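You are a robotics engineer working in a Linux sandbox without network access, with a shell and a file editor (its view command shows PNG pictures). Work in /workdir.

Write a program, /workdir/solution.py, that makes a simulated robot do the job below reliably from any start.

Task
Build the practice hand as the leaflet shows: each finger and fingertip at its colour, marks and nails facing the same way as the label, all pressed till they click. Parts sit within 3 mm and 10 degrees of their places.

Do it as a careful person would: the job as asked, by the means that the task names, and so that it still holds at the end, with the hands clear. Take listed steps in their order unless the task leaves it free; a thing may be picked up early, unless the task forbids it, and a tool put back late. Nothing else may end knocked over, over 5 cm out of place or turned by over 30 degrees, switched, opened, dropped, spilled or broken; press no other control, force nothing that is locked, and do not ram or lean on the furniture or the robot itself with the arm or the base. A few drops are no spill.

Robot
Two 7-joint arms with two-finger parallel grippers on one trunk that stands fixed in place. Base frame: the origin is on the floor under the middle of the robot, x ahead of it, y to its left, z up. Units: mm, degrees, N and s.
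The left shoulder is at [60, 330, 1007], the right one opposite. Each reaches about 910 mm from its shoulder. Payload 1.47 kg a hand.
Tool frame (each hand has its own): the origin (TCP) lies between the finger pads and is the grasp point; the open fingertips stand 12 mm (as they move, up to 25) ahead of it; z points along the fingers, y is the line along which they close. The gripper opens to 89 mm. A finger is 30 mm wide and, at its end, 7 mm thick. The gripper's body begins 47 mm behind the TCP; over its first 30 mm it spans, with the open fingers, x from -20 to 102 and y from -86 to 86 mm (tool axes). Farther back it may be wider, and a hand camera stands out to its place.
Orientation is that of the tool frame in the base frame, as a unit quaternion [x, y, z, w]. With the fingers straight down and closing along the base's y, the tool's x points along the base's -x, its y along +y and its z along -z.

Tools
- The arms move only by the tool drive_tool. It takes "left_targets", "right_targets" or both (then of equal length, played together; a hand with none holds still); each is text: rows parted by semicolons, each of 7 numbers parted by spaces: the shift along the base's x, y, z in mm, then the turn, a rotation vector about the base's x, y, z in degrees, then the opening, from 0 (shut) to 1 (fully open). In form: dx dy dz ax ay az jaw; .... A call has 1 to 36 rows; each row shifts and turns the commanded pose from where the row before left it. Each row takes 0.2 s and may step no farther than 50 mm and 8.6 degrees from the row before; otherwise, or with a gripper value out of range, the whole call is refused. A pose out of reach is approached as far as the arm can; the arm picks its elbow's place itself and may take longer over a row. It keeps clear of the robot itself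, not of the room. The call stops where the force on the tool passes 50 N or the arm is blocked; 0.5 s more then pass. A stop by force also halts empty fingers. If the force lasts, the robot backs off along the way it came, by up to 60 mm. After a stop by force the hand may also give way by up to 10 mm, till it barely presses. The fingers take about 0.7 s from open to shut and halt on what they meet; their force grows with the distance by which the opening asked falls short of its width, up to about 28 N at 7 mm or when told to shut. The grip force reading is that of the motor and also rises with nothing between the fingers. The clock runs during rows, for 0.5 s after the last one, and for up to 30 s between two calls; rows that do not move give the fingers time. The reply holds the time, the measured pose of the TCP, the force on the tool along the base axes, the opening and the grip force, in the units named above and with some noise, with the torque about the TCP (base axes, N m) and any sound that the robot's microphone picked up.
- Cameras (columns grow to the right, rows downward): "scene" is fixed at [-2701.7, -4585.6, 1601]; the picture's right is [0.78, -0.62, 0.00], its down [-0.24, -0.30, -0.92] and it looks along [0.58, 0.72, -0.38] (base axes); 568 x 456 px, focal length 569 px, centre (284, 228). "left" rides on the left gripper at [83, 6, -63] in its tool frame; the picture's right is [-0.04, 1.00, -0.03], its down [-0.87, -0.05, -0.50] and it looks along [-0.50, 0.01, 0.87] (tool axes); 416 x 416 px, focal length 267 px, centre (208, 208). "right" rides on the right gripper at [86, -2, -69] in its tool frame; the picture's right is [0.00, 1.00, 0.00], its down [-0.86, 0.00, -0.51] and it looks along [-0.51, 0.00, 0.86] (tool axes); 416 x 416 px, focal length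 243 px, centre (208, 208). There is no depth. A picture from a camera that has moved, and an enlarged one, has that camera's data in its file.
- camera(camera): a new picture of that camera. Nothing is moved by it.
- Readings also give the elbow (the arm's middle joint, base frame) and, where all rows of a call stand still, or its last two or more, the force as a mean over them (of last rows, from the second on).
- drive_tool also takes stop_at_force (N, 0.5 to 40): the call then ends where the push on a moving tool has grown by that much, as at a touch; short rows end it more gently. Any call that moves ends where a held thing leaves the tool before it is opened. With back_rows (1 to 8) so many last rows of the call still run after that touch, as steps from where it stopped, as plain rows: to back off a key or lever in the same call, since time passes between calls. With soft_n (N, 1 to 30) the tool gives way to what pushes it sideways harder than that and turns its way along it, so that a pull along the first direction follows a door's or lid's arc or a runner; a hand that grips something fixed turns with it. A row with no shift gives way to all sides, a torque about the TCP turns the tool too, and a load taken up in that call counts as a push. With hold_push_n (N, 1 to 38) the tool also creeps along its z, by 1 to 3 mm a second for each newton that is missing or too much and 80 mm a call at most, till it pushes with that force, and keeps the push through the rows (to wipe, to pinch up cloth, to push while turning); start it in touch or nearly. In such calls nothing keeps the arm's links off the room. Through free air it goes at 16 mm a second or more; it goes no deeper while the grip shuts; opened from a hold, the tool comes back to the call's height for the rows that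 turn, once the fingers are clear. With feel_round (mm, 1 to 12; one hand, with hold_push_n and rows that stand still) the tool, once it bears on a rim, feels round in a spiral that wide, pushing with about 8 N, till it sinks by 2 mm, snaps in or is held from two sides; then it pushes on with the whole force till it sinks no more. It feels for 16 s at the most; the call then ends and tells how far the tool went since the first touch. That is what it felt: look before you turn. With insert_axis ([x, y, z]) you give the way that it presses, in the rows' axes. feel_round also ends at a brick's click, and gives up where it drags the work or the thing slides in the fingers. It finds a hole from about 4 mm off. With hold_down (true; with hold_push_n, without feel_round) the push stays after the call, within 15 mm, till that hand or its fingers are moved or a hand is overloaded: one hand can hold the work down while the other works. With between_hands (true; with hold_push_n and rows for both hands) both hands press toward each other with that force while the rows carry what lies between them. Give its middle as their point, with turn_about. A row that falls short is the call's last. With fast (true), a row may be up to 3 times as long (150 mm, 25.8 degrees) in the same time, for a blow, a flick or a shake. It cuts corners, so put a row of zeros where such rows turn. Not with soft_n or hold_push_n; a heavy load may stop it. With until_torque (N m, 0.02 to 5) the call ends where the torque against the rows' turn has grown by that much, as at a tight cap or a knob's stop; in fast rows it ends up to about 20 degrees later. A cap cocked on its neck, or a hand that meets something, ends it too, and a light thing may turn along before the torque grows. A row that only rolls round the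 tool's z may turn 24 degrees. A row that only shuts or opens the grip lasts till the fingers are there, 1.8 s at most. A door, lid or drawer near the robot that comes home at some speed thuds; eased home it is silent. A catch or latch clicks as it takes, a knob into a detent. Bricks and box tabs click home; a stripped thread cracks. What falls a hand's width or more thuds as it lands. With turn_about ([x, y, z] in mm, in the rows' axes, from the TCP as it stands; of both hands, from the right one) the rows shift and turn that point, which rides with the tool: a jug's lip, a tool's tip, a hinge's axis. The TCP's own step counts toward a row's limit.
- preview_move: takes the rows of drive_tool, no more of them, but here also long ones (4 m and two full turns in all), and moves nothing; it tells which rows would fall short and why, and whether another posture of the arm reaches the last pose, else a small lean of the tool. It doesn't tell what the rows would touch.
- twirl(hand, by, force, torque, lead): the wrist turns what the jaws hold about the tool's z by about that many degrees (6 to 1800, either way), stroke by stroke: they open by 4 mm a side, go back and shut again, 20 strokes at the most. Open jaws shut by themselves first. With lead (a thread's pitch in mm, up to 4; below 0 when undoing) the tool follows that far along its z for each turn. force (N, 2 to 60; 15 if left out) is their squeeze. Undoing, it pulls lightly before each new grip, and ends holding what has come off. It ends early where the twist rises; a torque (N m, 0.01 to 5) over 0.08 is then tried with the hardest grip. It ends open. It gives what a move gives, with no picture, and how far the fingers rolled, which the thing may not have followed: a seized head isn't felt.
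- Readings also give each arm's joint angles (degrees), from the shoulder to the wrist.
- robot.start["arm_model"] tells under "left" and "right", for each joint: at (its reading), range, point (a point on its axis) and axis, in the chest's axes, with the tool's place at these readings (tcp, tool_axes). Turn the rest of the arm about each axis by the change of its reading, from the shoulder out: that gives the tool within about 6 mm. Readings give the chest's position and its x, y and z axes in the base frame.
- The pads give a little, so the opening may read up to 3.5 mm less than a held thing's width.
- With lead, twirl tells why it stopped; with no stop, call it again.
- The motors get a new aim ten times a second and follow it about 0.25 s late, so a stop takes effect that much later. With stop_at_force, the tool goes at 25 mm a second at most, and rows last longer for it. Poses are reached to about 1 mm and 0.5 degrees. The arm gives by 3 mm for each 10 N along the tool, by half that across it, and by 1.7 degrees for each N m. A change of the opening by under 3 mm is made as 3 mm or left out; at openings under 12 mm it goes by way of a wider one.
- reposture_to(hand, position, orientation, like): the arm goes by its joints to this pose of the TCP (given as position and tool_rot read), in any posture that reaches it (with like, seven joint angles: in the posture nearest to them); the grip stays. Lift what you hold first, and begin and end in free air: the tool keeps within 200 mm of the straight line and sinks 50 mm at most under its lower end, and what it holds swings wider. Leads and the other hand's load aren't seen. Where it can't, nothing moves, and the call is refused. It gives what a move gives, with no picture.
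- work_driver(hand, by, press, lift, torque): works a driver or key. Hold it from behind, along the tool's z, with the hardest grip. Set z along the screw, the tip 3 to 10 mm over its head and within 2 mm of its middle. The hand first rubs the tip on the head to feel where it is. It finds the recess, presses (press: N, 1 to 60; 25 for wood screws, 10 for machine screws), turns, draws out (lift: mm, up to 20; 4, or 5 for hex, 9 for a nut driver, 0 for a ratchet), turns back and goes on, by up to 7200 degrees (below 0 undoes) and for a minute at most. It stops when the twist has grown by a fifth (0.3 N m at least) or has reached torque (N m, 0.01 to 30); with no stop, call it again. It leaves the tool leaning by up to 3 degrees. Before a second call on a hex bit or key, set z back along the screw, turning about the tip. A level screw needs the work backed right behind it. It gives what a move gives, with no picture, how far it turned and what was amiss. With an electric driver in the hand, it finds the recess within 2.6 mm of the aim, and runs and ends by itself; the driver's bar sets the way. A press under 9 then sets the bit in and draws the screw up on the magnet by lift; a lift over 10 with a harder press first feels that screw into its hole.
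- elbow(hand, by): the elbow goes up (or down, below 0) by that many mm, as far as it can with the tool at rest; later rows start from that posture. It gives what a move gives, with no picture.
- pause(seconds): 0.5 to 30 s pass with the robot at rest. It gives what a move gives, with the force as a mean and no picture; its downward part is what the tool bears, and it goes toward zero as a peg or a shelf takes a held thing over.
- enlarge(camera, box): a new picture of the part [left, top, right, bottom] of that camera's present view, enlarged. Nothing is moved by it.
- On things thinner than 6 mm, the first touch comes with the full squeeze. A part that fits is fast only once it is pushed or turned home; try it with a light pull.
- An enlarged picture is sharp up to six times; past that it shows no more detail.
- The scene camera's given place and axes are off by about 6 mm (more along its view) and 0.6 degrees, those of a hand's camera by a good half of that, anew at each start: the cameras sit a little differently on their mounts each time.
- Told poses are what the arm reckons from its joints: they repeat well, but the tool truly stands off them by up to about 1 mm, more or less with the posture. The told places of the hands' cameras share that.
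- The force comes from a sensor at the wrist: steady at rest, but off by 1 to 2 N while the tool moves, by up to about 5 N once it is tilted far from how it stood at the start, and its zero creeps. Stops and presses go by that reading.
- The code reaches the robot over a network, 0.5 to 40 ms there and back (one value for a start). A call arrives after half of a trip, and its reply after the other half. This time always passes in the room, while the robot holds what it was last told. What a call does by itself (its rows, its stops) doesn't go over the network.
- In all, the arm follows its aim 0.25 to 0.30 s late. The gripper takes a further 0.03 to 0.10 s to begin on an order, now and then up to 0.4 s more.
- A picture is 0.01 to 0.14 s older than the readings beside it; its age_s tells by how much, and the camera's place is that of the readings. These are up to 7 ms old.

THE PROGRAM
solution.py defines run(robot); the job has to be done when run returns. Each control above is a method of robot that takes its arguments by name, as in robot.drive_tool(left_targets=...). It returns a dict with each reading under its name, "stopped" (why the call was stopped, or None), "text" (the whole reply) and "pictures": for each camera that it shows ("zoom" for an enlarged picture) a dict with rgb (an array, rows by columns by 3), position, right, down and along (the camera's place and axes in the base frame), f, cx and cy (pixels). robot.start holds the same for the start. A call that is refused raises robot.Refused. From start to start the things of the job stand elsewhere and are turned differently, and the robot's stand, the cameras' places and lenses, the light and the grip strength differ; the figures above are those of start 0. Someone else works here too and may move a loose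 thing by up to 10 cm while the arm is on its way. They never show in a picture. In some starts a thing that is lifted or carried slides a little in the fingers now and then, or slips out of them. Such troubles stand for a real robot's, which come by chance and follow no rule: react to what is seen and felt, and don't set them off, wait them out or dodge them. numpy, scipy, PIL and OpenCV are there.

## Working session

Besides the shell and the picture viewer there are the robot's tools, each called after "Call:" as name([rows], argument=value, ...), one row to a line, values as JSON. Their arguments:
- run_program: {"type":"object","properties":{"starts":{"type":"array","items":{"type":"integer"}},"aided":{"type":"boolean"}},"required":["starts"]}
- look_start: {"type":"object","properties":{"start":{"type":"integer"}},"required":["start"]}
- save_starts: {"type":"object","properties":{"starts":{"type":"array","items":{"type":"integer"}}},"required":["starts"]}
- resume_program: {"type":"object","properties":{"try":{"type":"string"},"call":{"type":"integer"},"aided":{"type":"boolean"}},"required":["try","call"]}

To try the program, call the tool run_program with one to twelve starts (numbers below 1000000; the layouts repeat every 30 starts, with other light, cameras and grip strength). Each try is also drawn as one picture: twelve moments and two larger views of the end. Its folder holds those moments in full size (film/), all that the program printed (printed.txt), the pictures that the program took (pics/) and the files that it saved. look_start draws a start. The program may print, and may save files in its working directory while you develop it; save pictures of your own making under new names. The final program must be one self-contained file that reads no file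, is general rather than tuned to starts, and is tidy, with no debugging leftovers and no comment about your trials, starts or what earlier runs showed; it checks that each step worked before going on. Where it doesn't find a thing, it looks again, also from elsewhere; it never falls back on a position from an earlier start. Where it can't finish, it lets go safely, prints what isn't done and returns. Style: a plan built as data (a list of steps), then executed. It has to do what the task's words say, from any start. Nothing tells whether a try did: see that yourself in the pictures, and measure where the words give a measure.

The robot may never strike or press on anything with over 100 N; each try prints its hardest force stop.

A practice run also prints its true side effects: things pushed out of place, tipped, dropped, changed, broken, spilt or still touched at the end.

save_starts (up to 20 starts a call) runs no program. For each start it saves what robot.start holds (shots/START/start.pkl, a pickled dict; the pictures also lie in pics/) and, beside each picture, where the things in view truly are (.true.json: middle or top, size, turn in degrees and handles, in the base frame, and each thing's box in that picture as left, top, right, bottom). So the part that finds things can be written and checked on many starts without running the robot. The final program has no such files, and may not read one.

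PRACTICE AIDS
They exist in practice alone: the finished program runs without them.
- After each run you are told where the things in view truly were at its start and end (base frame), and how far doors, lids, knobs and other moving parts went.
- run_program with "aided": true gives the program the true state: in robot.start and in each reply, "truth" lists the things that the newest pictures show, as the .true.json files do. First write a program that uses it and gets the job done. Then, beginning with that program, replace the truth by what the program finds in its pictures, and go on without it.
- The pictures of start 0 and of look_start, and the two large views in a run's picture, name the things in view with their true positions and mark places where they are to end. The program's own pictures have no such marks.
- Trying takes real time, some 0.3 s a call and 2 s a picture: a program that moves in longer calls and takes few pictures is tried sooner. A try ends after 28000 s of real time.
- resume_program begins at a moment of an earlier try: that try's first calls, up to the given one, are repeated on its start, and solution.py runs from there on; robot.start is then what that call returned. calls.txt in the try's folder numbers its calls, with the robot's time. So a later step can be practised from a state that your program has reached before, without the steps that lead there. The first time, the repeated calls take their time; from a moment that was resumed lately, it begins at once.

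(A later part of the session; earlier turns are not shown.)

```bash
cd /workdir; cat src/k_arms.py src/l_look.py
```

```text
# ---------------------------------------------------------------- driving the arms

MOST_ROWS = 36
DOWNWARD = [0, 0, -1]


class Setback(Exception):
    """Something went otherwise than planned; a new look and a new try may mend it."""


class Lost(Exception):
    """The job cannot go on."""


class Arms:
    """The robot's controls, in terms of poses."""

    def __init__(self, robot):
        self.robot, self.reading = robot, robot.start
        self.jaw = {side: self.opening(side) for side in SIDES}
        self.lens = {side: View(robot.start['pictures'][side]) for side in SIDES}
        self.mount = {side: invert(self.tool(side)) @ self.lens[side].told for side in SIDES}
        self.correction = dict.fromkeys(SIDES, np.eye(4))
        self.aim = {side: self.tool(side) for side in SIDES}
        self.clicks, self.knocks, self.pushing = 0, 0, False

    def tool(self, side):
        return pose(self.reading[f'{side}_position'], Rotation.from_quat(self.reading[f'{side}_tool_rot']).as_matrix())

    def opening(self, side):
        return self.reading[f'{side}_opening']

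    def commanded(self, side):
        """The pose from which the next rows count. The tool comes to rest a little off it."""
        aim, tool = self.aim[side], self.tool(side)
        return halfway(aim, tool) if max(apart(aim, tool)) < 1.3 else tool

    def drive(self, side, poses=(), still=2, **options):
        """Runs through the poses, a row each, and then stands still for some rows. Tells why it stopped, if it did."""
        poses = list(poses)
        poses += [poses[-1] if poses else self.commanded(side)] * still
        while poses:
            track = np.array([self.commanded(side)] + poses)
            turns = rotvec(track[1:, :3, :3] @ track[:-1, :3, :3].swapaxes(1, 2))
            rows = np.column_stack([np.diff(track[:, :3, 3], axis=0), turns])
            parts = np.maximum(norm(rows[:, :3]) / 49, norm(turns) / 8.5).astype(int) + 1
            if parts.max() > 3:
                return 'off its way'
            count = np.searchsorted(parts.cumsum(), MOST_ROWS, 'right')
            rows = np.repeat((rows / parts[:, None])[:count], parts[:count], 0)
            text = ';'.join(' '.join(f'{value:.3f}' for value in (*row, self.jaw[side] / FULL_OPENING)) for row in rows)
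            self.reading = self.robot.drive_tool(**{f'{side}_targets': text}, **options)
            self.aim[side], self.pushing = track[count], 'hold_push_n' in options
            self.clicks += any('heard' in line and 'snap' in line for line in self.reading['text'].splitlines())
            self.knocks += any(word in str(self.reading['stopped']) for word in ('its limit', 'blocked'))
            if self.reading['stopped'] or 'out of reach' in self.reading['text']:
                return self.reading['stopped'] or 'out of reach'
            del poses[:count]

    def bear_down(self, side, force, soft):
        """Pushes down with that force, giving way to any sideways push that is more than soft."""
        self.drive(side, still=13, hold_push_n=force, soft_n=soft, insert_axis=DOWNWARD)

    def slide(self, side, goal, step, **options):
        return self.drive(side, glide(side, self.tool(side), goal, step), **options)

    def shift(self, side, by, step, **options):
        return self.slide(side, shifted(self.tool(side), by), step, **options)

    def set_jaw(self, side, opening):
        # A push lasts beyond its call, and would throw the hand down as the pads let go.
        if self.pushing:
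            self.bear_down(side, 3, soft=2)
        self.jaw[side] = min(opening, FULL_OPENING)
        self.drive(side, still=3)
        return self.opening(side)

    def joints(self, side):
        return np.array(self.reading[f'{side}_joint angles'])

    def wound_up(self, side):
        """Whether the arm is far from its usual posture, or where it may flip into another one."""
        joints, usual = self.joints(side), posture(side, self.tool(side)).joints[0]
        return abs(usual - joints).max() > 45 or wrist_tipping(joints) or joints[3] < STRAIGHT_ELBOW

    def reposture(self, side, T, joints):
        """Takes the arm by its joints to that pose and posture. Tells whether it went."""
        with suppress(self.robot.Refused):
            self.reading = self.robot.reposture_to(hand=side, position=T[:3, 3].tolist(), like=joints.tolist(),
                                                   orientation=Rotation.from_matrix(T[:3, :3]).as_quat().tolist())
            return not self.reading['stopped']
        return False

    def aimed(self, side, target, distance, azimuth, tilt, yaw):
        """The tool's pose from which its camera has the target in the open part of its picture."""
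        sight = heading(azimuth) * np.sin(np.radians(tilt)) - UP * np.cos(np.radians(tilt))
        R = axes(sight, heading(yaw)) @ axes(self.mount[side][:3, :3] @ (0, -0.21, 1), EX).T
        return pose(target - sight * distance - R @ self.mount[side][:3, 3], R)

    def picture(self, side, points=None):
        """A view from that hand's camera, enlarged to these points if any are given."""
        lens = self.lens[side]
        lens.camera = self.tool(side) @ self.mount[side] @ self.correction[side]
        at = np.array([(0, 0), lens.size]) if points is None else np.clip(lens.project(points), 0, lens.size)
        half = int(np.clip(np.ptp(at, axis=0).max(), lens.size[0] / 6, lens.size[0]) / 2)
        middle = np.clip((at.min(0) + at.max(0)) / 2, half, lens.size - half).astype(int)
        reply = self.robot.enlarge(camera=side, box=np.append(middle - half, middle + half).tolist())
        picture = reply['pictures']['zoom']
        return View(picture, side, camera_pose(picture) @ invert(self.mount[side]), self.opening(side), self.correction[side])


# ---------------------------------------------------------------- getting about and looking

MOST_KNOCKS = 3
# The usual height of a table, to aim the first looks at. They measure the true one.
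ROUGH_TABLE = 760
PARKED = {side: pose((330, 420 * np.sign(SHOULDER[side][1]), 1120), TOOL_DOWN) for side in SIDES}
# Views over all that the arms reach: x and y looked at, distance, bearing and tilt of the look, yaw of the tool.
LOOKOUTS = {'left': [(660, 40, 440, -45, 18, 45), (620, 200, 440, -100, 12, -95),
                     (680, 330, 450, 60, 20, 0), (660, 400, 440, 0, 10, 70)],
            'right': [(660, -300, 350, 60, 18, 0), (680, -130, 350, -60, 18, 75),
                      (660, -20, 350, 45, 18, -60), (640, -220, 350, 0, 5, -30)]}


@dataclass
class Hold:
    """A part in a hand, how far it may have slid across its axis, and how often it has failed to go in."""
    side: str
    grip: Grip
    slack: float = 1
    misses: int = 0


def around(centre, radius):
    return centre + radius * unit(lattice(*[(-1, 0, 1)] * 3))


class Explorer:
    """Moves one arm at a time clear of everything, and keeps the scene up to date."""

    def __init__(self, robot):
        self.arms = Arms(robot)
        self.scene = self.hold = self.busy = self.goal = None
        self.white = {}

    def survey(self):
        """Looks over the table with both cameras, corrects their seats, and maps what is there."""
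        arms, views = self.arms, []
        for side in SIDES:
            arms.jaw[side] = FULL_OPENING
            arms.shift(side, (PARKED[side] - arms.tool(side))[2, 3] * UP, 40)
            arms.reposture(side, PARKED[side], posture(side, PARKED[side]).joints[0])
            arms.slide(side, PARKED[side], 40)
        for side in SIDES:
            own = []
            for x, y, *look in LOOKOUTS[side]:
                arms.slide(side, within_reach(side, arms.aimed(side, np.array([x, y, ROUGH_TABLE]), *look)), 40)
                own.append(arms.picture(side))
            arms.slide(side, PARKED[side], 40)
            self.white[side] = table_colour(own, ROUGH_TABLE)
            views += [classified(view, self.white[side], ROUGH_TABLE) for view in own]
        arms.correction, table = calibrate(views, ROUGH_TABLE)
        self.scene = Scene(table)
        self.scene.take_in(views)

    def load(self, side):
        """Points on what that hand holds, in the tool's frame."""
        if self.hold and self.hold.side == side:
            return place(invert(self.hold.grip.pose), self.scene.held.shape.corners[::7, 0])
        return np.zeros((1, 3))

    def bulk(self, side, opening=None):
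        """The openings between which the hand moves if it is to take on that one, and its load."""
        now = self.arms.opening(side)
        return sorted([now, now if opening is None else opening]), self.load(side)

    def past_edge(self, tools):
        """How far a held part would be, at each of these poses, beyond where the table catches it if it slips."""
        return bool(self.hold) * np.maximum(40 - self.scene.inland[cells(tools[:, :3, 3])], 0)

    def travel(self, side, goal, opening=None, room=None):
        """Takes the tool over everything to that pose, once the other arm is out of the way. The pads move only up there."""
        arms, room = self.arms, room or Room(self.scene.relief())
        if self.busy == OTHER[side]:
            self.travel(self.busy, PARKED[self.busy], room=room)
        self.busy = side
        self.goal = goal = within_reach(side, goal)
        if np.any(np.greater(apart(arms.tool(side), goal), (90, 15))):
            self.unwind(room)
        start, (openings, load) = arms.tool(side), self.bulk(side, opening)
        way, stopped = [start], None
        if norm((goal - start)[:2, 3]) > 10 or apart(start, goal)[1] > 10 or np.ptp(openings) > 3:
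            stops = [start, goal], [start, drawn_in(side, start), drawn_in(side, goal), goal]
            ways = [room.way(side, poses, openings, load) for poses in stops]
            way = max(ways, key=lambda way: min(posture(side, way).ease().min(), -3))
        over_start, over_goal = (shifted(end, (over - end)[2, 3] * UP) for end, over in ((start, way[0]), (goal, way[-1])))
        if over_start[2, 3] > start[2, 3] + 2:
            stopped = arms.slide(side, over_start, 20, still=0)
        if not stopped:
            if np.ptp(openings) > 3:
                arms.set_jaw(side, opening)
            across = [T for A, B in zip([way[0], *way], way) for T in glide(side, A, B, 30)]
            stopped = arms.drive(side, [*across, way[-1], *glide(side, over_goal, goal, 10)])
        if arms.knocks > MOST_KNOCKS:
            raise Lost('the arm keeps meeting things that the cameras did not show')
        self.check_hold()
        if stopped or max(apart(arms.tool(side), goal)) > 12:
            raise Setback(f'the {side} arm did not get there ({stopped})')

    def unwind(self, room):
        """Where the busy arm is wound up: takes it into its usual posture, by the first of some ways that is clear."""
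        arms, side = self.arms, self.busy
        if not arms.wound_up(side):
            return
        if (lack := 30 - room.spare(side, arms.tool(side)[None], *self.bulk(side))[0]) > 5:
            arms.shift(side, lack * UP, 15)
        share, joints = np.linspace(0, 1, 25)[1:, None], arms.joints(side)
        raised = shifted(drawn_in(side, arms.tool(side)), lattice([0], [0], (0, 80, 160, 260)))
        ways = [joints + share * (end - joints) + np.sin(np.pi * share) * bow * np.eye(7)[1]
                for bow, end in product((0, -15, 15, -30, 30), posture(side, within_reach(side, raised)).joints)]
        merits = [np.minimum(room.spare(side, tools, *self.bulk(side)), 20) - self.past_edge(tools) / 10
                  for tools in (tool_poses(side, way) for way in ways)]
        way = ways[np.sum(merits, 1).argmax()]
        legs = np.array([leg[-1] for leg in np.array_split(way, abs(way[-1] - joints).max() // 50 + 1)])
        for T, leg in zip(tool_poses(side, legs), legs):
            if not arms.reposture(side, T, leg):
                break

    def check_hold(self):
        if self.hold and self.arms.opening(self.hold.side) < self.hold.grip.width - 6:
            raise Setback(f'the {self.scene.held.name} is no longer in the grip')

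    def look(self, side, points):
        view = classified(self.arms.picture(side, points), self.white[side], self.scene.table)
        if self.hold:
            view.load = [replace(self.scene.held, pose=view.tool @ invert(self.hold.grip.pose))]
        return view

    def look_around(self, centre, radius, count, tilt=27):
        """Views of a place from several sides."""
        side = min(SIDES, key=lambda side: norm(centre - SHOULDER[side]) - 60 * (side == self.busy))
        if self.hold:
            side = self.hold.side
        azimuth, yaw, distance = lattice(range(0, 360, 20), range(0, 360, 20), (280, 360, 440)).T
        tools, room = self.arms.aimed(side, centre, distance[:, None], azimuth, tilt, yaw), Room(self.scene.relief())
        eyes = point(tools, self.arms.mount[side][:3, 3])
        sights = eyes[:, None] + (centre - eyes)[:, None] * np.linspace(0, 0.6, 25)[:, None]
        clear = np.min([posture(side, tools).ease(), room.headroom(tools, FULL_OPENING, FULL_OPENING, 11) - 25,
                        room.arm_headroom(side, tools), room.clearance(tools, self.load(side), 14) - 20], 0)
        if clear.max() < -15:
            raise Setback('there is no room to look there')
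        cost = 10 * np.maximum(-np.minimum(clear, room.above(sights, 14)), 0) + np.where(clear < -15, np.inf, 0)
        cost += 5 * self.past_edge(tools)
        cost, views = cost + norm(lean_and_yaw(tools)[0]) + distance / 3 + RANDOM.uniform(0, 8, len(tools)), []
        for _ in range(count):
            k = np.argmin(cost + abs(twist(side, tools) - twist(side, self.arms.tool(side))) / 5)
            self.travel(side, tools[k], None if self.hold else FULL_OPENING, room)
            views.append(self.look(side, around(centre, radius)))
            cost += 2 * np.maximum(100 - abs((azimuth - azimuth[k] + 180) % 360 - 180), 0)
        return views

    def review(self, centre):
        """Looks afresh at all that lies around a point."""
        scene, views = self.scene, self.look_around(centre, 170, 4)
        for thing in scene.known():
            if (thing.flat or not thing.fitted) and norm((thing.middle - centre)[:2]) < (170 if thing.flat else 90):
                scene.locate(scene.whole(thing), views, thing.middle)
        for view in views:
            scene.carve(view)

    def look_for(self, thing, centre):
        spot = np.append(centre[:2], self.scene.table)
        return self.scene.locate(thing, self.look_around(spot, 110 + thing.shape.radius, 3), spot)

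    def hunt(self, thing, centre):
        """Looks for a thing around a point, once more after a look at its neighbours, and then all over the table."""
        scene, centre = self.scene, np.append(centre[:2], self.scene.table)
        spots = zone_grid(150, scene.table).reshape(-1, 3)
        spots = sorted(spots[scene.at_hand(spots)], key=lambda spot: norm(spot - centre))
        for count, spot in enumerate([centre, centre, *spots]):
            with suppress(Setback):
                if count == 1:
                    self.review(centre)
                if self.look_for(thing, spot):
                    return
        raise Lost(f'the {thing.name} is nowhere to be seen')

    def find_parts(self):
        """Finds the big things that the survey missed, and then the small parts from close by."""
        scene = self.scene
        rack = scene.things['rack']
        for thing in rack, scene.things['stand'], scene.things['palm']:
            if thing.pose is None:
                self.hunt(thing, np.append(ZONE.mean(0), scene.table))
        views = [view for x in (-105, 105) for view in self.look_around(point(rack.pose, (x, 0, 0)), 155, 3)]
        parts = [thing for thing in scene.things.values() if thing.round]
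        for part in parts + parts:
            scene.find(part, views)
        scene.confirm(rack, views)
        for part in parts:
            if part.pose is None:
                with suppress(Lost):
                    self.hunt(part, rack.middle)
        scene.trace_brushes()
```

```bash
cd /workdir; cat src/c_things.py src/i_room.py; cat dev/x_top.py; cat dev/mk.sh; ls dev
```

```text
# ---------------------------------------------------------------- the kit

FINGER_LENGTH = {'red': 34, 'yellow': 50, 'teal': 59, 'purple': 54, 'pink': 39}
SOCKETS = {'red': (-67, 0, 68), 'yellow': (-34.5, 0, 112), 'teal': (-11.5, 0, 112),
           'purple': (11.5, 0, 112), 'pink': (34.5, 0, 112)}
RACK_HOLES = [(x, 40, 19) for x in range(-100, 101, 50)]
BOARD_THICKNESS = 6
FOOT_RADIUS, FOOT_HEIGHT = 62, 18
PALM_POST = Shape(block('grey', (-29, -6, 0), (29, 6, 18)))
UPRIGHT = np.eye(3)[None]
ON_ITS_SIDE = turn(90 * EX) @ turn(np.arange(0, 360, 15)[:, None] * UP)


def finger_shape(colour):
    length = FINGER_LENGTH[colour]
    heights, radii = length * np.array([0, 0.37, 0.5, 0.58, 0.66, 1]), (9.05, 8.55, 9, 7.9, 8.7, 8)
    mark = sheet([arc(z, np.interp(z, heights, radii) + 0.15, 47) for z in (2.1, 14)])
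    return Shape(solid('cream', list(map(circle, heights, radii))) + [(colour, mark)]
                 + peg(colour, 4.2, 2.95, 0, -12, 1) + peg(colour, 3.25, 1.9, length, length + 8.9, 0.65))


def tip_shape(colour):
    nail = [np.vstack([arc(z, 8.6, half_angle), arc(z, 7.6, half_angle)[::-1]])
            for z, half_angle in ((3.3, 32), (8.5, 62), (18, 64), (26.2, 54), (32.1, 31), (35, 8))]
    return Shape(solid('cream', list(map(circle, (0, 15.2, 20.2, 23.5), (8, 8, 6.65, 3.1))))
                 + [(colour, tube(nail)), ('hole', lid(rectangle(0, 3.6, 2.3)[::-1]))])


def palm_shape():
    body = ((0, 27.9, 18.8), (18, 27.3, 19), (28, 28.7, 18.3), (45, 36.6, 17.5), (62, 43.1, 16.2),
            (80, 46.1, 15), (100, 47.2, 13.3), (112, 46.8, 12))
    ball = ((26, 8, 6.7, -20.6), (40, 20, 14, -39.3), (52, 23.3, 13.3, -53.9), (68, 16.5, 11.1, -63.6))
    return Shape(solid('cream', [oval(z, half_x, half_y, half_y) for z, half_x, half_y in body])
                 + solid('cream', [oval(z, half_x, half_y, half_y, x) for z, half_x, half_y, x in ball])
                 + [('hole', lid(rectangle(z, 4.7, 3.2, x))) for x, _, z in SOCKETS.values()]
                 + [('hole', lid(rectangle(0, 12.2, 7.2)[::-1]))])


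def stand_shape():
    foot = (0, FOOT_RADIUS), (FOOT_HEIGHT - 3.5, FOOT_RADIUS), (FOOT_HEIGHT, FOOT_RADIUS - 3.8)
    return Shape(solid('black', [circle(z, radius, 48) for z, radius in foot])
                 + solid('grey', [oval(z, 29, 20, 18) for z in (FOOT_HEIGHT, 23)]) + peg('grey', 11.8, 6.7, 23, 46, 0.9)
                 + [('white', lid(rectangle(FOOT_HEIGHT + 0.2, 32.3, 8.3, 0, -36.1)))])


def rack_shape():
    """The pink board, with its bar of holes for the fingers and its pins for the fingertips."""
    return Shape(solid('board', [oval(z, 135, 85, 12) for z in (0, BOARD_THICKNESS)])
                 + solid('grey', [oval(z, 118, 12.3, 2, 0, 40) for z in (BOARD_THICKNESS, 19)])
                 + [face for x, y, _ in RACK_HOLES for face in peg('grey', 3, 1.8, BOARD_THICKNESS, 13, 0.3, x, -y)]
                 + [('hole', lid(rectangle(z, 5, 3.45, x, y))) for x, y, z in RACK_HOLES])


def palm_board_shape():
    return Shape(solid('grey', [oval(z, 90, 60, 12) for z in (0, BOARD_THICKNESS)]))


@dataclass(eq=False)
class Thing:
    """Something on the table. A part belongs at its seat on its base, and goes that deep in.

    The signs tell where to look for it: (material, width of a square, least share of that square)."""
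    name: str
    kind: str
    shape: Shape
    signs: list
    rests: np.ndarray
    base: object = None
    seat: tuple = None
    depth: float = 0
    pose: np.ndarray = None
    fitted: bool = False

    def __post_init__(self):
        corners = self.shape.corners.reshape(-1, 3)
        self.hull = corners[np.unique((corners @ lattice(*[range(-2, 3)] * 3).T).argmax(0))]
        self.flat, self.round, self.pushed_by = self.base is None, self.kind in ('finger', 'tip'), np.zeros(3)

    @property
    def middle(self):
        return point(self.pose, self.shape.middle)

    @property
    def upright(self):
        return self.pose[2, 2] > 0.93

    @property
    def lying(self):
        return self.round and not self.upright

    @property
    def home(self):
        return self.base.pose @ pose(self.seat)

    def spans(self, points):
        """Whether these points lie over this board or foot."""
        local = (points - self.pose[:3, 3]) @ self.pose[:3, :2]
        return norm(local) < FOOT_RADIUS - 2 if self.kind == 'stand' else np.all(abs(local) < self.shape.high[:2], -1)


def kit():
    """All known things by name, in the order in which they are best looked for."""
    stand = Thing('stand', 'stand', stand_shape(), [('white', 8, 0.6), ('black', 45, 0.5)], UPRIGHT, fitted=True)
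    palm = Thing('palm', 'palm', palm_shape(), [('cream', 16, 0.85)], turn([0 * EX, 93 * EX, -93 * EX]), stand, (0, 0, 24), 22)
    things = [Thing('rack', 'board', rack_shape(), [('board', 30, 0.9)], UPRIGHT), stand, palm,
              Thing('palm board', 'board', palm_board_shape(), [('grey', 25, 0.8)], UPRIGHT)]
    rests = np.concatenate([ON_ITS_SIDE, UPRIGHT.repeat(12, 0)])
    fingers = [Thing(f'{colour} finger', 'finger', finger_shape(colour), [(colour, 2, 0.4), ('cream', 22, 0.08)], rests,
                     palm, SOCKETS[colour], 12) for colour in COLOURS]
    tips = [Thing(f'{colour} tip', 'tip', tip_shape(colour), finger.signs, rests, finger, (0, 0, FINGER_LENGTH[colour]), 9)
            for colour, finger in zip(COLOURS, fingers)]
    return {thing.name: thing for thing in things + fingers + tips}


# ---------------------------------------------------------------- room for the arm

# The gripper's body, its neck, the block at its back and the camera, as boxes in the tool's frame.
BODY = np.array([((-20, -50, -78), (30, 50, -47)), ((-38, -48, -170), (40, 48, -79)), ((-60, -18, -122), (-38, 18, -80)),
                 ((30, -24, -100), (102, 28, -52)), ((102, -24, -96), (110, 28, -64))])


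def hull_points(boxes, step):
    """Points on the boxes' faces, but for the faces that look along y, which always stand upright."""
    points = []
    for low, high in boxes:
        grid = lattice(*(np.linspace(a, b, int(np.ceil((b - a) / step)) + 1) for a, b in zip(low, high)))
        points.append(grid[((grid == low) | (grid == high))[:, ::2].any(1)])
    return np.concatenate(points).astype(np.float32)


@cache
def gripper_points(width, opening):
    """Points on the gripper as it moves between two openings, in groups by the gap that they keep sideways."""
    shut, wide = finger_boxes(width), finger_boxes(opening)
    shut[:, 0, 1], shut[:, 1, 1] = np.minimum(shut, wide)[:, 0, 1], np.maximum(shut, wide)[:, 1, 1]
    return [(hull_points(BODY, 14), 7), (hull_points(shut[4:], 8), 4), (hull_points(shut[:4], 4), 1)]


class Room:
    """The free space above a map of heights."""

    def __init__(self, relief):
        self.relief, self.grown = relief, {}

    def within(self, gap):
        """The map of the greatest height within that gap of each place."""
        if gap not in self.grown:
            self.grown[gap] = cv2.dilate(self.relief, disc(gap) if gap < 10 else np.ones((2 * gap, 2 * gap), np.uint8))
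        return self.grown[gap]

    def above(self, points, gap):
        """How far each set of points lies above all that is within that gap of it."""
        return (points[..., 2] - self.within(gap)[cells(points)]).min(-1)

    def clearance(self, poses, points, gap):
        """The same for these points as they are carried by each of the poses."""
        rows = np.float32(shifted(poses.reshape(-1, 4, 4), np.append(-ZONE[0], 0))[:, :3].swapaxes(0, 1))
        points, least = np.float32(np.vstack([points.T, np.ones(len(points))])), []
        for batch in np.array_split(rows, poses.size // 1600 + 1, 1):
            x, y, z = batch @ points
            least.append((z - cv2.remap(self.within(gap), y, x, cv2.INTER_NEAREST, borderMode=cv2.BORDER_REPLICATE)).min(1))
        return np.concatenate(least).reshape(poses.shape[:-2])

    def headroom(self, tools, width, opening, more=0):
        """How far the gripper could sink from each of these poses."""
        return np.min([self.clearance(tools, points, gap + more) - gap // 4
                       for points, gap in gripper_points(round(width), round(opening))], 0)

    def arm_headroom(self, side, tools, more=0):
        points = np.concatenate([place(tools, lattice([0], [0], (-200, -247, -280))), posture(side, tools).forearm], 1)
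        return np.minimum(self.above(points, 26 + more) - 55, self.above(points, 48 + more) - 38)

    def widest(self, T, width, most=16):
        """The opening with which to go round something of that width at this pose."""
        least = min(self.headroom(T, width, width + 5), 1) - 0.3
        return next(min(width + more, FULL_OPENING) for more in (most, 8 + most / 2, 16, 12, 9, 7, 5)
                    if more == 5 or self.headroom(T, width, min(width + 2 * more - 5, 110)) >= least)

    def spare(self, side, tools, openings, load):
        """How far a travelling arm and its load could sink from each of these poses."""
        return np.min([self.headroom(tools, *openings, 11), self.clearance(tools, load, 14),
                       self.arm_headroom(side, tools, 11) + 5], 0)

    def way(self, side, stops, openings, load):
        """Tool poses through these stops, raised so that the gripper and its load pass over everything."""
        path = np.concatenate([stops[:1]] + [glide(side, A, B, 24) for A, B in zip(stops, stops[1:])])
        for _ in range(2):
            z = path[:, 2, 3] + np.maximum(14 - self.spare(side, path, openings, load), 0)
            for _ in range(len(z)**2):
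                z[1:-1] = np.maximum(z[1:-1], (z[:-2] + z[2:]) / 2)
            path[:, 2, 3] = z
            path = within_reach(side, path)
        return path


def run(robot):
    np.set_printoptions(precision=1,suppress=True)
    A=Arms(robot); side='right'
    for s in SIDES:
        A.shift(s,(PARKED[s]-A.tool(s))[2,3]*UP,40); A.reposture(s,PARKED[s],posture(s,PARKED[s]).joints[0])
    A.slide(side,A.aimed(side,np.array([680,-280,770.]),330,0,5,0),40)
    def truth(): return {t['name']:t for t in robot.camera(camera=side)['truth']}
    T=truth(); R=T['pink parts board']
    name,L=[(n,L) for n,L in (('plastic long finger',59),('plastic little finger',39)) if T[n]['tilt']<5 and abs(np.sin(np.radians(T[n]['yaw']-R['yaw'])))>.7][0]
    way=heading(R['yaw']*1.); c=np.array(T[name]['centre']); foot=np.append(c[:2],R['centre'][2]+9.5)
    lean=LEANS[int(robot.start['pictures']['left']['f']*10)%len(LEANS)]; print(name,'lean',lean)
    side_axis=np.cross(UP,way); Rt=turn(-lean*side_axis)@turn((bearing(way)+YAW)*UP)@TOOL_DOWN
    def tool(a,press):
        Ra=turn(a*side_axis); base=foot+a/8*way+9*np.sin(np.radians(a))*UP
        pts=base+np.array([-1.9*way+(L+8.9)*UP,-8*way+L*UP])@Ra.T
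        p=pts[0]+Rt[:,2]*min((pts[1]-pts[0])@Rt[:,2],0)
        return pose(p-press*UP-finger_reach(0)*Rt[:,2]-4*turn(-lean*side_axis)@way,Rt)
    A.jaw[side]=0; A.slide(side,tool(0,-40),30); A.slide(side,tool(0,-6),8)
    A.slide(side,tool(0,4),1.5,stop_at_force=3); dz=(A.tool(side)-tool(0,0))[2,3]; print('touch',dz); foot[2]+=dz
    for a in (0,8,16,24,32,40,48,54,60,66,72,80):
        st=A.slide(side,tool(a,7*max(1-a/50,0)),1.5,stop_at_force=35); T=truth()
        print(a,A.reading['right_wrist_force'],st or '',*[(*map(int,T[n]['centre']),T[n]['tilt']) for n in (name,'pink parts board') if n in T])
    A.shift(side,30*UP,5,still=6); T=truth(); print(*[(*map(int,T[n]['centre']),T[n]['tilt']) for n in (name,'pink parts board') if n in T])
#!/bin/bash
cd /workdir; cat src/*.py dev/wrap.py "$@" > solution.py; python3 -m pyflakes solution.py 2>/dev/null | head; python3 -c "import ast;ast.parse(open('/workdir/solution.py').read())"
base0.py
base1.py
cal.pkl
cm.py
collect.py
ds.py
ed.py
foc.py
foc.sh
found_0.pkl
found_1.pkl
found_2.pkl
found_3.pkl
found_4.pkl
found_40.pkl
found_41.pkl
found_42.pkl
found_43.pkl
found_44.pkl
found_45.pkl
found_46.pkl
found_47.pkl
found_48.pkl
found_49.pkl
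found_5.pkl
found_6.pkl
found_7.pkl
found_8.pkl
found_9.pkl
fv.py
gen.py
ins.py
inst_0.pkl
inst_1.pkl
inst_2.pkl
inst_3.pkl
inst_4.pkl
inst_40.pkl
inst_41.pkl
inst_42.pkl
inst_43.pkl
inst_44.pkl
inst_45.pkl
inst_46.pkl
inst_47.pkl
inst_48.pkl
inst_49.pkl
inst_5.pkl
inst_6.pkl
inst_7.pkl
inst_8.pkl
inst_9.pkl
kin.py
lg.sh
lib.py
lint.py
lr.sh
mk.sh
models.py
mont.py
palm.py
par.sh
params.py
pv.py
rect.py
refine.py
res.py
sv.py
t_big.py
t_burn.py
t_cal.py
t_cal2.py
t_col.py
t_col2.py
t_edge.py
t_exp.py
t_find.py
t_inh.py
t_inst.py
t_leaf.py
t_lit.py
t_lit2.py
t_looks.py
t_noway.py
t_nw.py
t_pad.py
t_plan.py
t_ref.py
t_sc.py
t_show.py
t_sur.py
t_tones.py
t_v.py
t_wrist.py
top.py
truths.pkl
truthtab.py
wrap.py
x_arm.py
x_top.py
```

```bash
cd /workdir; cat src/a_geom.py; cat src/h_scene.py
```

```text
"""Builds the practice hand: palm on the stand, then the fingers, then the fingertips.

The hand cameras find each thing by fitting its shape to the pictures, and map the height of all else on the table.
Each part is then taken home by the cheapest chain of grips, and pressed till it is heard to click.
The steps of the job are listed in PLAN, at the end.

Lengths are in mm, angles in degrees, forces in N. Poses are 4 x 4 matrices.
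Every part has its own frame: z runs up along it, and its mark or nail faces -y.
"""
from contextlib import suppress
from copy import copy
from dataclasses import dataclass, replace
from functools import cache
from itertools import combinations, islice, product

import cv2
import numpy as np
from scipy import ndimage
from scipy.optimize import least_squares
from scipy.spatial.transform import Rotation

cv2.setNumThreads(1)
RANDOM = np.random.default_rng(0)


# ---------------------------------------------------------------- geometry

EX, EY, UP = np.eye(3)
TOOL_DOWN = np.diag([1.0, -1.0, -1.0])


def norm(v):
    return np.linalg.norm(v, axis=-1)


def unit(v):
    v = np.asarray(v, float)
    return v / (norm(v)[..., None] + 1e-12)


def heading(degrees):
    a = np.radians(degrees)
    return np.stack([np.cos(a), np.sin(a), np.zeros_like(a)], -1)


def bearing(v):
    return np.degrees(np.arctan2(v[..., 1], v[..., 0]))


def turn(vector):
    """The rotation matrix of a rotation vector given in degrees."""
    return Rotation.from_rotvec(np.asarray(vector, float), degrees=True).as_matrix()


def rotvec(R):
    return Rotation.from_matrix(R).as_rotvec(degrees=True)


def axes(z, x):
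    """The frame whose z is given and whose x lies as near to the given one as it can."""
    z = unit(z)
    x = unit(x - z * np.sum(z * x, -1, keepdims=True))
    z = np.broadcast_to(z, x.shape)
    return np.stack([x, np.cross(z, x), z], -1)


def pose(p=(0, 0, 0), R=np.eye(3)):
    p, R = np.asarray(p, float), np.asarray(R, float)
    T = np.zeros(np.broadcast_shapes(p.shape[:-1], R.shape[:-2]) + (4, 4))
    T[..., :3, :3], T[..., :3, 3], T[..., 3, 3] = R, p, 1
    return T


def spun(degrees, p=(0, 0, 0)):
    """Poses that are turned about z alone."""
    return pose(p, turn(np.asarray(degrees, float)[..., None] * UP))


def invert(T):
    R = np.swapaxes(T[..., :3, :3], -1, -2)
    return pose(-(R @ T[..., :3, 3:])[..., 0], R)


def place(T, points):
    """Points (n, 3) of a frame, carried by its pose or poses."""
    return np.asarray(points, float) @ np.swapaxes(T[..., :3, :3], -1, -2) + T[..., None, :3, 3]


def point(T, p):
    return place(T, [p])[..., 0, :]


def shifted(T, by):
    return pose(T[..., :3, 3] + by, T[..., :3, :3])


def apart(A, B):
    """Distance and angle between two poses."""
    return norm(A[:3, 3] - B[:3, 3]), norm(rotvec(A[:3, :3].T @ B[:3, :3]))


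def halfway(A, B):
    return pose((A + B)[:3, 3] / 2, A[:3, :3] @ turn(rotvec(A[:3, :3].T @ B[:3, :3]) / 2))


def lattice(*ranges):
    return np.stack(np.meshgrid(*ranges, indexing='ij'), -1).reshape(-1, len(ranges)).astype(float)


# ---------------------------------------------------------------- the arms

SIDES = ('left', 'right')
OTHER = {'left': 'right', 'right': 'left'}
SHOULDER = {'left': np.array([60.0, 330, 1007]), 'right': np.array([60.0, -330, 1007])}
MIRROR = {'left': np.array([-1, 1, -1, 1, -1, 1, -1]), 'right': np.ones(7)}
UPPER_ARM, UPPER_BEND = np.hypot(52.5, 293), np.arctan2(52.5, 293)
FOREARM, FORE_BEND = np.hypot(77.5, 342.5), np.arctan2(77.5, 342.5)
STRAIGHT_ELBOW = np.degrees(UPPER_BEND + FORE_BEND)
TOOL_LENGTH, WRIST_OFFSET = 247, 76
JOINT_AXES, JOINT_ZEROS = (UP, EY, UP, EY, -UP, EY, -UP), (0, 0, 0, 180, 0, 0, 0)
LINKS = (0, 0, 0), (0, 0, 0), (52.5, 0, 293), (77.5, 0, 0), (0, 0, -342.5), (WRIST_OFFSET, 0, 0), (0, 0, -TOOL_LENGTH)
# Near the wrist, the forearm bulges away from the trunk.
FOREARM_CORE = np.vstack([lattice([0], [0], range(-240, 1, 60)), [(48, 0, 0), (48, 0, -60), (28, 0, -120)]])
FULL_OPENING = 89


def tool_poses(side, joints):
    T = pose(SHOULDER[side])
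    for axis, link, angles in zip(JOINT_AXES, LINKS, (joints * MIRROR[side] - JOINT_ZEROS).T):
        T = T @ pose(R=turn(angles[:, None] * axis)) @ pose(link)
    return T @ pose(R=TOOL_DOWN)


def wrist_tipping(joints):
    """Whether the wrist is nearly straight or bent back, so that it may flip as the tool turns."""
    return (joints[..., 5] < 20) | (abs(joints[..., 4]) > 100)


@dataclass
class Posture:
    """Elbow-up postures for a stack of tool poses. The forearm is given as points along its core."""
    joints: np.ndarray
    spare: np.ndarray
    twist: np.ndarray
    forearm: np.ndarray

    def ease(self, grace=0):
        """How far each posture is from a stretched arm, a folded one or the last joint's end; below 0 is out."""
        return grace + np.min([self.spare - 2 + 6 * grace, 2 * (160 - abs(self.twist)), 3 * (160 - self.joints[:, 3])], 0)


def posture(side, T):
    """How that arm stands to reach each of these tool poses with its elbow up."""
    T = T.reshape(-1, 4, 4)
    x, z = T[:, :3, 0], T[:, :3, 2]
    flange = T[:, :3, 3] - TOOL_LENGTH * z - SHOULDER[side]
    fore = unit(flange * [1, 1, 0]) - 0.3 * UP
    for _ in range(6):
        outward = unit(fore - z * np.sum(fore * z, 1)[:, None])
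        wrist = flange - WRIST_OFFSET * outward
        span = np.clip(norm(wrist), 120, UPPER_ARM + FOREARM - 0.01)
        lean = np.arctan2(norm(wrist[:, :2]), wrist[:, 2])
        upper = lean - UPPER_BEND - np.arccos((UPPER_ARM**2 + span**2 - FOREARM**2) / (2 * UPPER_ARM * span))
        lower = lean + FORE_BEND + np.arccos((FOREARM**2 + span**2 - UPPER_ARM**2) / (2 * FOREARM * span))
        radial = unit(wrist * [1, 1, 0])
        fore = radial * np.sin(lower)[:, None] + UP * np.cos(lower)[:, None]

    def angle(a, b, about):
        return np.arctan2(np.sum(np.cross(a, b) * about, 1), np.sum(a * b, 1))

    joints = np.stack([np.arctan2(wrist[:, 1], wrist[:, 0]), upper, 0 * upper, lower - upper,
                       angle(np.cross(UP, radial), np.cross(outward, z), fore),
                       np.arccos(np.clip(np.sum(fore * z, 1), -1, 1)), angle(outward, x, z)], 1)
    forearm = pose(wrist + SHOULDER[side], axes(fore, np.cross(outward, z) * np.sign(SHOULDER[side][1])))
    return Posture(np.degrees(joints) * MIRROR[side], UPPER_ARM + FOREARM - norm(wrist), twist(side, T),
                   place(forearm, FOREARM_CORE))


def lean_and_yaw(T):
    """A tool's turn as a yaw about the vertical, followed by a lean from pointing straight down."""
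    axis = np.cross(-UP, T[..., :3, 2])
    lean = unit(axis) * np.degrees(np.arctan2(norm(axis), -T[..., 2, 2]))[..., None]
    return lean, bearing((turn(-lean) @ T[..., :3, :3])[..., 0])


def twist(side, T):
    """The tool's yaw against the arm that reaches out to it."""
    return (lean_and_yaw(T)[1] - bearing(T[..., :3, 3] - SHOULDER[side]) + 180) % 360 - 180


def glide(side, A, B, step):
    """Tool poses along the straight line from A to B, rolling the way that the last joint allows."""
    ends = np.array([A, B])
    lean, yaw = lean_and_yaw(ends)[0], twist(side, ends) + bearing(ends[:, :3, 3] - SHOULDER[side])
    ends = np.column_stack([ends[:, :3, 3], lean, yaw])
    change = ends[1] - ends[0]
    count = np.ceil(max(1, norm(change[:3]) / step, (norm(change[3:6]) + abs(change[6])) / 8.2))
    way = ends[0] + np.arange(1, count + 1)[:, None] / count * change
    return within_reach(side, pose(way[:, :3], turn(way[:, 3:6]) @ turn(way[:, 6:] * UP) @ TOOL_DOWN))


def reach_to(points):
    """How far out from the nearer shoulder these points lie."""
    return np.min([norm((points - shoulder)[..., :2]) for shoulder in SHOULDER.values()], 0)


def within_reach(side, T):
    """These tool poses, where the arm falls short of them leaned back toward the shoulder, and drawn in a little."""
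    for _ in range(20):
        lack = np.maximum(2 - posture(side, T).spare, 0).reshape(*T.shape[:-2], 1)
        if lack.max() < 0.05:
            break
        inward = lack * unit(SHOULDER[side] - point(T, -TOOL_LENGTH * UP))
        lean = np.degrees(0.9 * np.cross(inward, T[..., :3, 2]) / TOOL_LENGTH)
        T = pose(T[..., :3, 3] + inward * [0.1, 0.1, 0], turn(lean) @ T[..., :3, :3])
    return T


def drawn_in(side, T):
    """An easy pose near this one: higher, nearer the shoulder, and with the tool straight down."""
    out = (T[:3, 3] - SHOULDER[side]) * [1, 1, 0]
    yaw = bearing(out) + np.clip(twist(side, T), -140, 140)
    return pose(T[:3, 3] + unit(out) * (np.clip(norm(out), 450, 620) - norm(out)) + 40 * UP, turn(yaw * UP) @ TOOL_DOWN)


# ---------------------------------------------------------------- what is where

FOUND, CONFIRMED, FAINT = 0.4, 0.3, 0.17
CLUTTER_STEP, CLUTTER_TALL, CLUTTER_TOP = 5, 200, 280
BRUSH_LENGTH = 142


def cells(points):
    """Row and column of each point in the zone's maps of square millimetres."""
    at = np.clip(points[..., :2] - ZONE[0] + 0.5, 0, ZONE[1] - ZONE[0] - 1).astype(int)
    return at[..., 0], at[..., 1]


def disc(radius):
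    steps = np.arange(-int(radius), int(radius) + 1)
    return np.uint8(steps[:, None]**2 + steps**2 <= radius**2)


def heights_of(triangles, floor):
    """A map of the zone with the height of whatever is uppermost."""
    heights, tops = np.full((ZONE[1] - ZONE[0]).astype(int), floor, np.float32), triangles[..., 2].max(1)
    corners = np.rint(16 * (triangles[..., :2] - ZONE[0])[..., ::-1]).astype(np.int32, order='C')
    for k in np.argsort(tops):
        cv2.fillConvexPoly(heights, corners[k], max(float(tops[k]), floor), shift=4)
    return heights


class Scene:
    """The table, the known things on it, and the height of all else that stands there."""

    def __init__(self, table):
        self.table, self.things = table, kit()
        self.grid = zone_grid(CLUTTER_STEP, 0)
        self.clutter = np.full(self.grid.shape[:2], CLUTTER_TOP, np.float32)
        self.bare = np.zeros(self.grid.shape[:2])
        self.litter, self.brushes = np.zeros((2, *(ZONE[1] - ZONE[0]).astype(int)), np.float32)
        self.inland = self.held = None

    def known(self, but=()):
        return [thing for thing in self.things.values() if thing.pose is not None and thing not in (*but, self.held)]

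    def whole(self, thing):
        """This thing and all that it is fitted to, as one."""
        if not thing.fitted:
            return thing
        stand = self.things['stand']
        return replace(stand, shape=Shape([(material, place(invert(stand.pose) @ part.pose, triangles))
                                           for part in self.members(stand) for material, triangles in part.shape.patches]))

    def members(self, thing):
        return [other for other in self.things.values() if other.fitted] if thing.kind == 'stand' else [thing]

    def put(self, thing, T):
        """Notes a thing's new pose. What is fitted to it, or rests on the rack or the stand, goes along."""
        if thing.name in ('rack', 'stand') and thing.pose is not None and max(apart(thing.pose, T)) > 5:
            for part in self.known():
                if part.round and thing.spans(part.middle):
                    part.pose = T @ invert(thing.pose) @ part.pose
        self.things[thing.name].pose = T
        for part in self.members(thing)[1:]:
            part.pose = part.home

    def ground(self, points):
        """The height of the table, a board or the stand's foot under these points."""
        height = np.full(points.shape[:-1], self.table)
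        for thing in self.known():
            if thing.flat:
                height[thing.spans(points)] = self.table + (BOARD_THICKNESS if thing.kind == 'board' else FOOT_HEIGHT)
        return height

    def built_up(self):
        """Where in the clutter map something wide and tall stands."""
        return np.uint8(cv2.morphologyEx(self.clutter, cv2.MORPH_OPEN, disc(7)) > CLUTTER_TALL)

    def at_hand(self, points, near=None):
        """Whether these points lie over the open part of the table that the arms reach, and near that point if one is given."""
        built_up = self.built_up()[tuple(k // CLUTTER_STEP for k in cells(points))] > 0
        close = near is None or norm((points - near)[..., :2]) < 135
        return ~built_up & close & (self.inland[cells(points)] > -25) & (reach_to(points) < 840)

    def gap(self, thing, poses):
        points = place(poses, thing.hull)
        return (points[..., 2] - (self.table if thing.flat else self.ground(points))).min(-1)

    def depths(self, view, things):
        layers = [render(view, thing.shape, thing.pose)[1] + 5 * (thing.kind == 'board')
                  for thing in things if view.glimpses(thing.middle, thing.shape.radius)]
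        return np.min(layers + [np.full(view.size[::-1], NOTHING)], 0)

    def cover(self, view, but):
        """For each pixel, how deep the nearest of the gripper's fingers and the other things lies."""
        hand = render(view, boxes_shape(finger_boxes(view.opening)), view.tool)[1]
        others = self.known(but) + ([] if self.held in but else view.load)
        return np.minimum(cv2.erode(hand, disc(view.f / 160)), self.depths(view, others))

    def covers(self, thing, views):
        """The same for all that may hide this thing in each of the views, glare included."""
        return [self.cover(view, self.members(thing)) * (cv2.erode(view.share[..., MATERIALS.index('glare')], disc(1)) < 128)
                for view in views]

    def settle(self, thing, T, views, covers, leeway=None, frame=np.eye(3), trust=0, rivals=()):
        """The best pose near T, and its score. The more T is trusted, the better a farther or turned pose has to be."""
        # One view of its wrist doesn't tell how the palm is tilted.
        level = thing.flat or thing.kind == 'palm' and len(views) == 1
        leeway = leeway or ((12, 12, 1, 0.1, 0.1, 10) if level else (8, 8, 2, 15, 15, 20))
        wide = 3 + thing.shape.radius / 18
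        narrow = (wide / 3, 1.2, 0.7)
        fits = [fit(thing.shape, T, views, covers, leeway, frame, reaches)
                for reaches in (narrow, (wide, wide, wide / 2, *narrow))]
        if thing.round or not trust:
            turned = fits[1][0] @ spun(range(30, 360, 30) if thing.round else [180])
            rivals = sorted([*turned, *rivals], key=lambda T: -agreement(thing, T, views, covers))
            fits += [fit(thing.shape, rival, views, covers, leeway, frame, (wide / 2, *narrow))
                     for rival in rivals[:1 if len(views) > 1 else 6]]
        scores = np.array([(agreement(thing, T, views, covers) + support) / 2 for T, support in fits])
        best = np.argmax(scores - trust * np.minimum(np.arange(len(fits)), 2))
        return fits[best][0], scores[best]

    def search(self, thing, views, near=None):
        """A thing's likeliest pose and its score: at rest, anywhere or near a point, or askew where it was perched."""
        solids = [other for other in self.known(self.members(thing)) if not other.flat]
        covers = self.covers(thing, views)
        free = [cover * (self.depths(view, solids) >= NOTHING) for view, cover in zip(views, covers)]
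        perched = thing.pose is not None and self.gap(thing, thing.pose) > 4

        def worth(poses):
            total, most = evidence(thing.shape, poses, views, free)
            middles, gap = point(poses, thing.shape.middle), abs(self.gap(thing, poses))
            if perched:
                gap = np.minimum(gap, norm(middles - thing.middle) / 3)
            return total / (most + 1.5 * thing.shape.radius**2) - 0.3 * np.log1p((gap / 15)**2) - ~self.at_hand(middles, near)

        poses, found = guesses(thing, views, free, self, near), [(None, -1)]
        if perched:
            askew = pose(RANDOM.normal(0, 4, (900, 3)), turn(RANDOM.normal(0, 25, (900, 3))))
            poses = np.concatenate([poses, thing.pose @ askew])
        poses = climb(thing, poses, worth) if len(poses) else poses
        while len(poses) and len(found) < 5 and (len(found) == 1 or worth(poses[:1])[0] > 0.1):
            middles = point(poses, thing.shape.middle)
            showing = [k for k, view in enumerate(views) if view.glimpses(middles[0], thing.shape.radius)]
            found.append(self.settle(thing, poses[0], [views[k] for k in showing], [covers[k] for k in showing]))
            poses = poses[norm(place(poses, thing.hull) - place(poses[0], thing.hull)).mean(1) > 0.3 * thing.shape.radius]
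        return max(found, key=lambda pair: pair[1])

    def sweep(self, thing):
        """Clears the maps of litter and low clutter where this thing lies."""
        here = cv2.dilate(heights_of(place(thing.pose, thing.shape.corners), 0), disc(12)) > 0
        self.litter[here] = self.clutter[here[::CLUTTER_STEP, ::CLUTTER_STEP] & (self.clutter < CLUTTER_TALL)] = 0

    def accept(self, thing, T, score, least):
        if score > least:
            self.put(thing, T)
            self.sweep(replace(thing, pose=T))
        return score > least

    def find(self, thing, views, near=None):
        """Notes where these views show the thing, and tells whether they do."""
        return self.accept(thing, *self.search(thing, views, near), CONFIRMED if thing.flat else FOUND)

    def confirm(self, thing, views, least=CONFIRMED):
        """Refines the thing's pose, and tells whether it is still about where it was."""
        return self.accept(thing, *self.settle(thing, thing.pose, views, self.covers(thing, views), trust=0.015), least)

    def locate(self, thing, views, near):
        """Tells whether these views show the thing: plainly where it was, or near that point, or else faintly where it was."""
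        if thing.pose is None:
            return self.find(thing, views, near)
        least = CONFIRMED if thing.kind in ('stand', 'palm') else FAINT
        return self.confirm(thing, views, FOUND) or self.find(thing, views, near) or self.confirm(thing, views, least)

    def refine(self, base, views):
        """Refines the pose of a base that has not moved: first as a part of the whole, and then by itself."""
        whole = self.whole(base)
        self.put(whole, fit(whole.shape, self.things[whole.name].pose, views, self.covers(whole, views), (3, 3, 1, 0.3, 0.3, 3),
                            reaches=(2.5, 1.5, 0.9, 0.6))[0])
        if not base.flat:
            base.pose = fit(base.shape, base.pose, views[:1], self.covers(base, views[:1]), (0.6, 0.6, 0.4, 0.5, 0.5, 1.5),
                            reaches=(1.5, 0.9, 0.6), slip=1e-4)[0]

    def take_in(self, views):
        """Finds the table's edge, the big things and the clutter in the first, wide views."""
        for view in views:
            self.carve(view)
        self.find_table_edge()
        for name in 'rack', 'stand':
            self.find(self.things[name], views)
        if self.find(self.things['palm'], views):
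            self.find(self.things['palm board'], views, self.things['palm'].middle)
        for view in views:
            self.carve(view)
        self.find_litter(views)

    def find_litter(self, views):
        """Notes small things that lie where most views don't show the table, and takes them to be as high as they are wide."""
        points, votes = zone_grid(1, self.table + 5), 0
        for view in views:
            plain = view.share[..., [MATERIALS.index('table'), MATERIALS.index('glare')]].max(-1)
            votes += sample(np.float32(1 - plain / 90) * (self.cover(view, ()) >= NOTHING), view.project(points))
        litter = cv2.morphologyEx(np.uint8((votes > 1.3) & (self.inland > 10)), cv2.MORPH_OPEN, disc(1.5))
        litter = cv2.morphologyEx(litter, cv2.MORPH_CLOSE, disc(9))
        self.litter = np.minimum(2.5 * cv2.distanceTransform(litter, cv2.DIST_L2, 3), 40)
        for thing in self.known():
            self.sweep(thing)

    def trace_brushes(self):
        """Takes long, thin litter for the handle of a brush. Its metal neck looks like the table, and may be at either end."""
        for rim in cv2.findContours(np.uint8(self.litter > 0), cv2.RETR_EXTERNAL, cv2.CHAIN_APPROX_NONE)[0]:
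            width, length = sorted(cv2.minAreaRect(rim)[1])
            if width < 18 and 50 < length < BRUSH_LENGTH:
                along, middle = cv2.fitLine(rim, cv2.DIST_L2, 0, 0.01, 0.01).reshape(2, 2)
                ends = np.rint(middle + np.outer((-1, 1), along) * (BRUSH_LENGTH - length / 2)).astype(int)
                cv2.line(self.brushes, *ends.tolist(), color=7, thickness=5)

    def note_litter(self, centre):
        self.litter[norm(zone_grid(1, centre[2]) - centre) < 15] = 30

    def carve(self, view):
        """Clears the clutter map wherever the view looks through to the table or to a known thing."""
        pixels = lattice(*map(range, view.size)).reshape(*view.size, 2).swapaxes(0, 1)
        depth = (view.on_level(pixels, self.table) - view.eye) @ view.camera[:3, 2]
        hand = self.cover(view, self.known()) < NOTHING
        bare = cv2.blur(view.share[..., MATERIALS.index('table')], window(view, self.table, 7).shape) > 150
        plain = bare & ~hand
        for thing in self.known():
            face, near = render(view, thing.shape, thing.pose)
            front = (face >= 0) & (near < depth)
            plain[front], bare[front], depth[front] = True, False, near[front]
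        plain = cv2.morphologyEx(plain.astype(np.uint8), cv2.MORPH_CLOSE, window(view, self.table, 7))
        # Fine print is speckled too, but only in narrow patches.
        plain &= cv2.dilate(cv2.erode(plain, window(view, self.table, 32)), window(view, self.table, 70))
        depth = np.where((plain > 0) & ~hand, depth, 0).astype(np.float32)
        for height in range(0, CLUTTER_TOP, 8):
            points = self.grid + (self.table + height) * UP
            ahead = (points - view.eye) @ view.camera[:3, 2]
            clear = (ahead > 20) & (sample(depth, view.project(points)) > ahead - 8)
            self.clutter[clear] = np.minimum(self.clutter[clear], height)
        self.bare += sample(np.where(bare, 1, plain - 1.0).astype(np.float32) * ~hand, view.project(self.grid + self.table * UP))

    def find_table_edge(self):
        """Notes, for each place in the zone, how far it lies behind the table's front edge."""
        votes, best = np.sign(self.bare).ravel(), []
        for direction in heading(np.arange(-40.0, 41)):
            along = self.grid.reshape(-1, 3) @ direction
            order = np.argsort(-along)
            behind = np.cumsum(np.where(votes > 0, 1, 0.4 * votes)[order])
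            best.append((behind.max(), along[order][behind.argmax()], direction))
        _, edge, direction = max(best, key=lambda entry: entry[0])
        self.inland = (zone_grid(1, 0) @ direction - edge).astype(np.float32)
        self.clutter[self.grid @ direction < edge + 12] = 0

    def relief(self, but=()):
        """A map of the height of everything on the table, but for those things."""
        things = self.known(but)
        triangles = [place(thing.pose, thing.shape.corners) for thing in things]
        triangles += [place(thing.pose, PALM_POST.corners) for thing in things if thing.name == 'palm board']
        heights = heights_of(np.concatenate(triangles), self.table)
        clutter = cv2.morphologyEx(cv2.medianBlur(self.clutter, 3), cv2.MORPH_CLOSE, disc(2.5))
        # The leaflet leans back from the table's edge, and overhangs what is seen behind it.
        tall = (cv2.dilate(self.built_up(), disc(14)) > 0) & (clutter > 60)
        clutter[tall] = np.clip(20 + 1.8 * self.inland[cells(self.grid[tall])], 60, CLUTTER_TOP)
        clutter = cv2.resize(clutter, heights.shape[::-1], interpolation=cv2.INTER_NEAREST)
        return np.maximum(heights, self.table + np.max([clutter, self.litter, self.brushes], 0), dtype=np.float32)
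```

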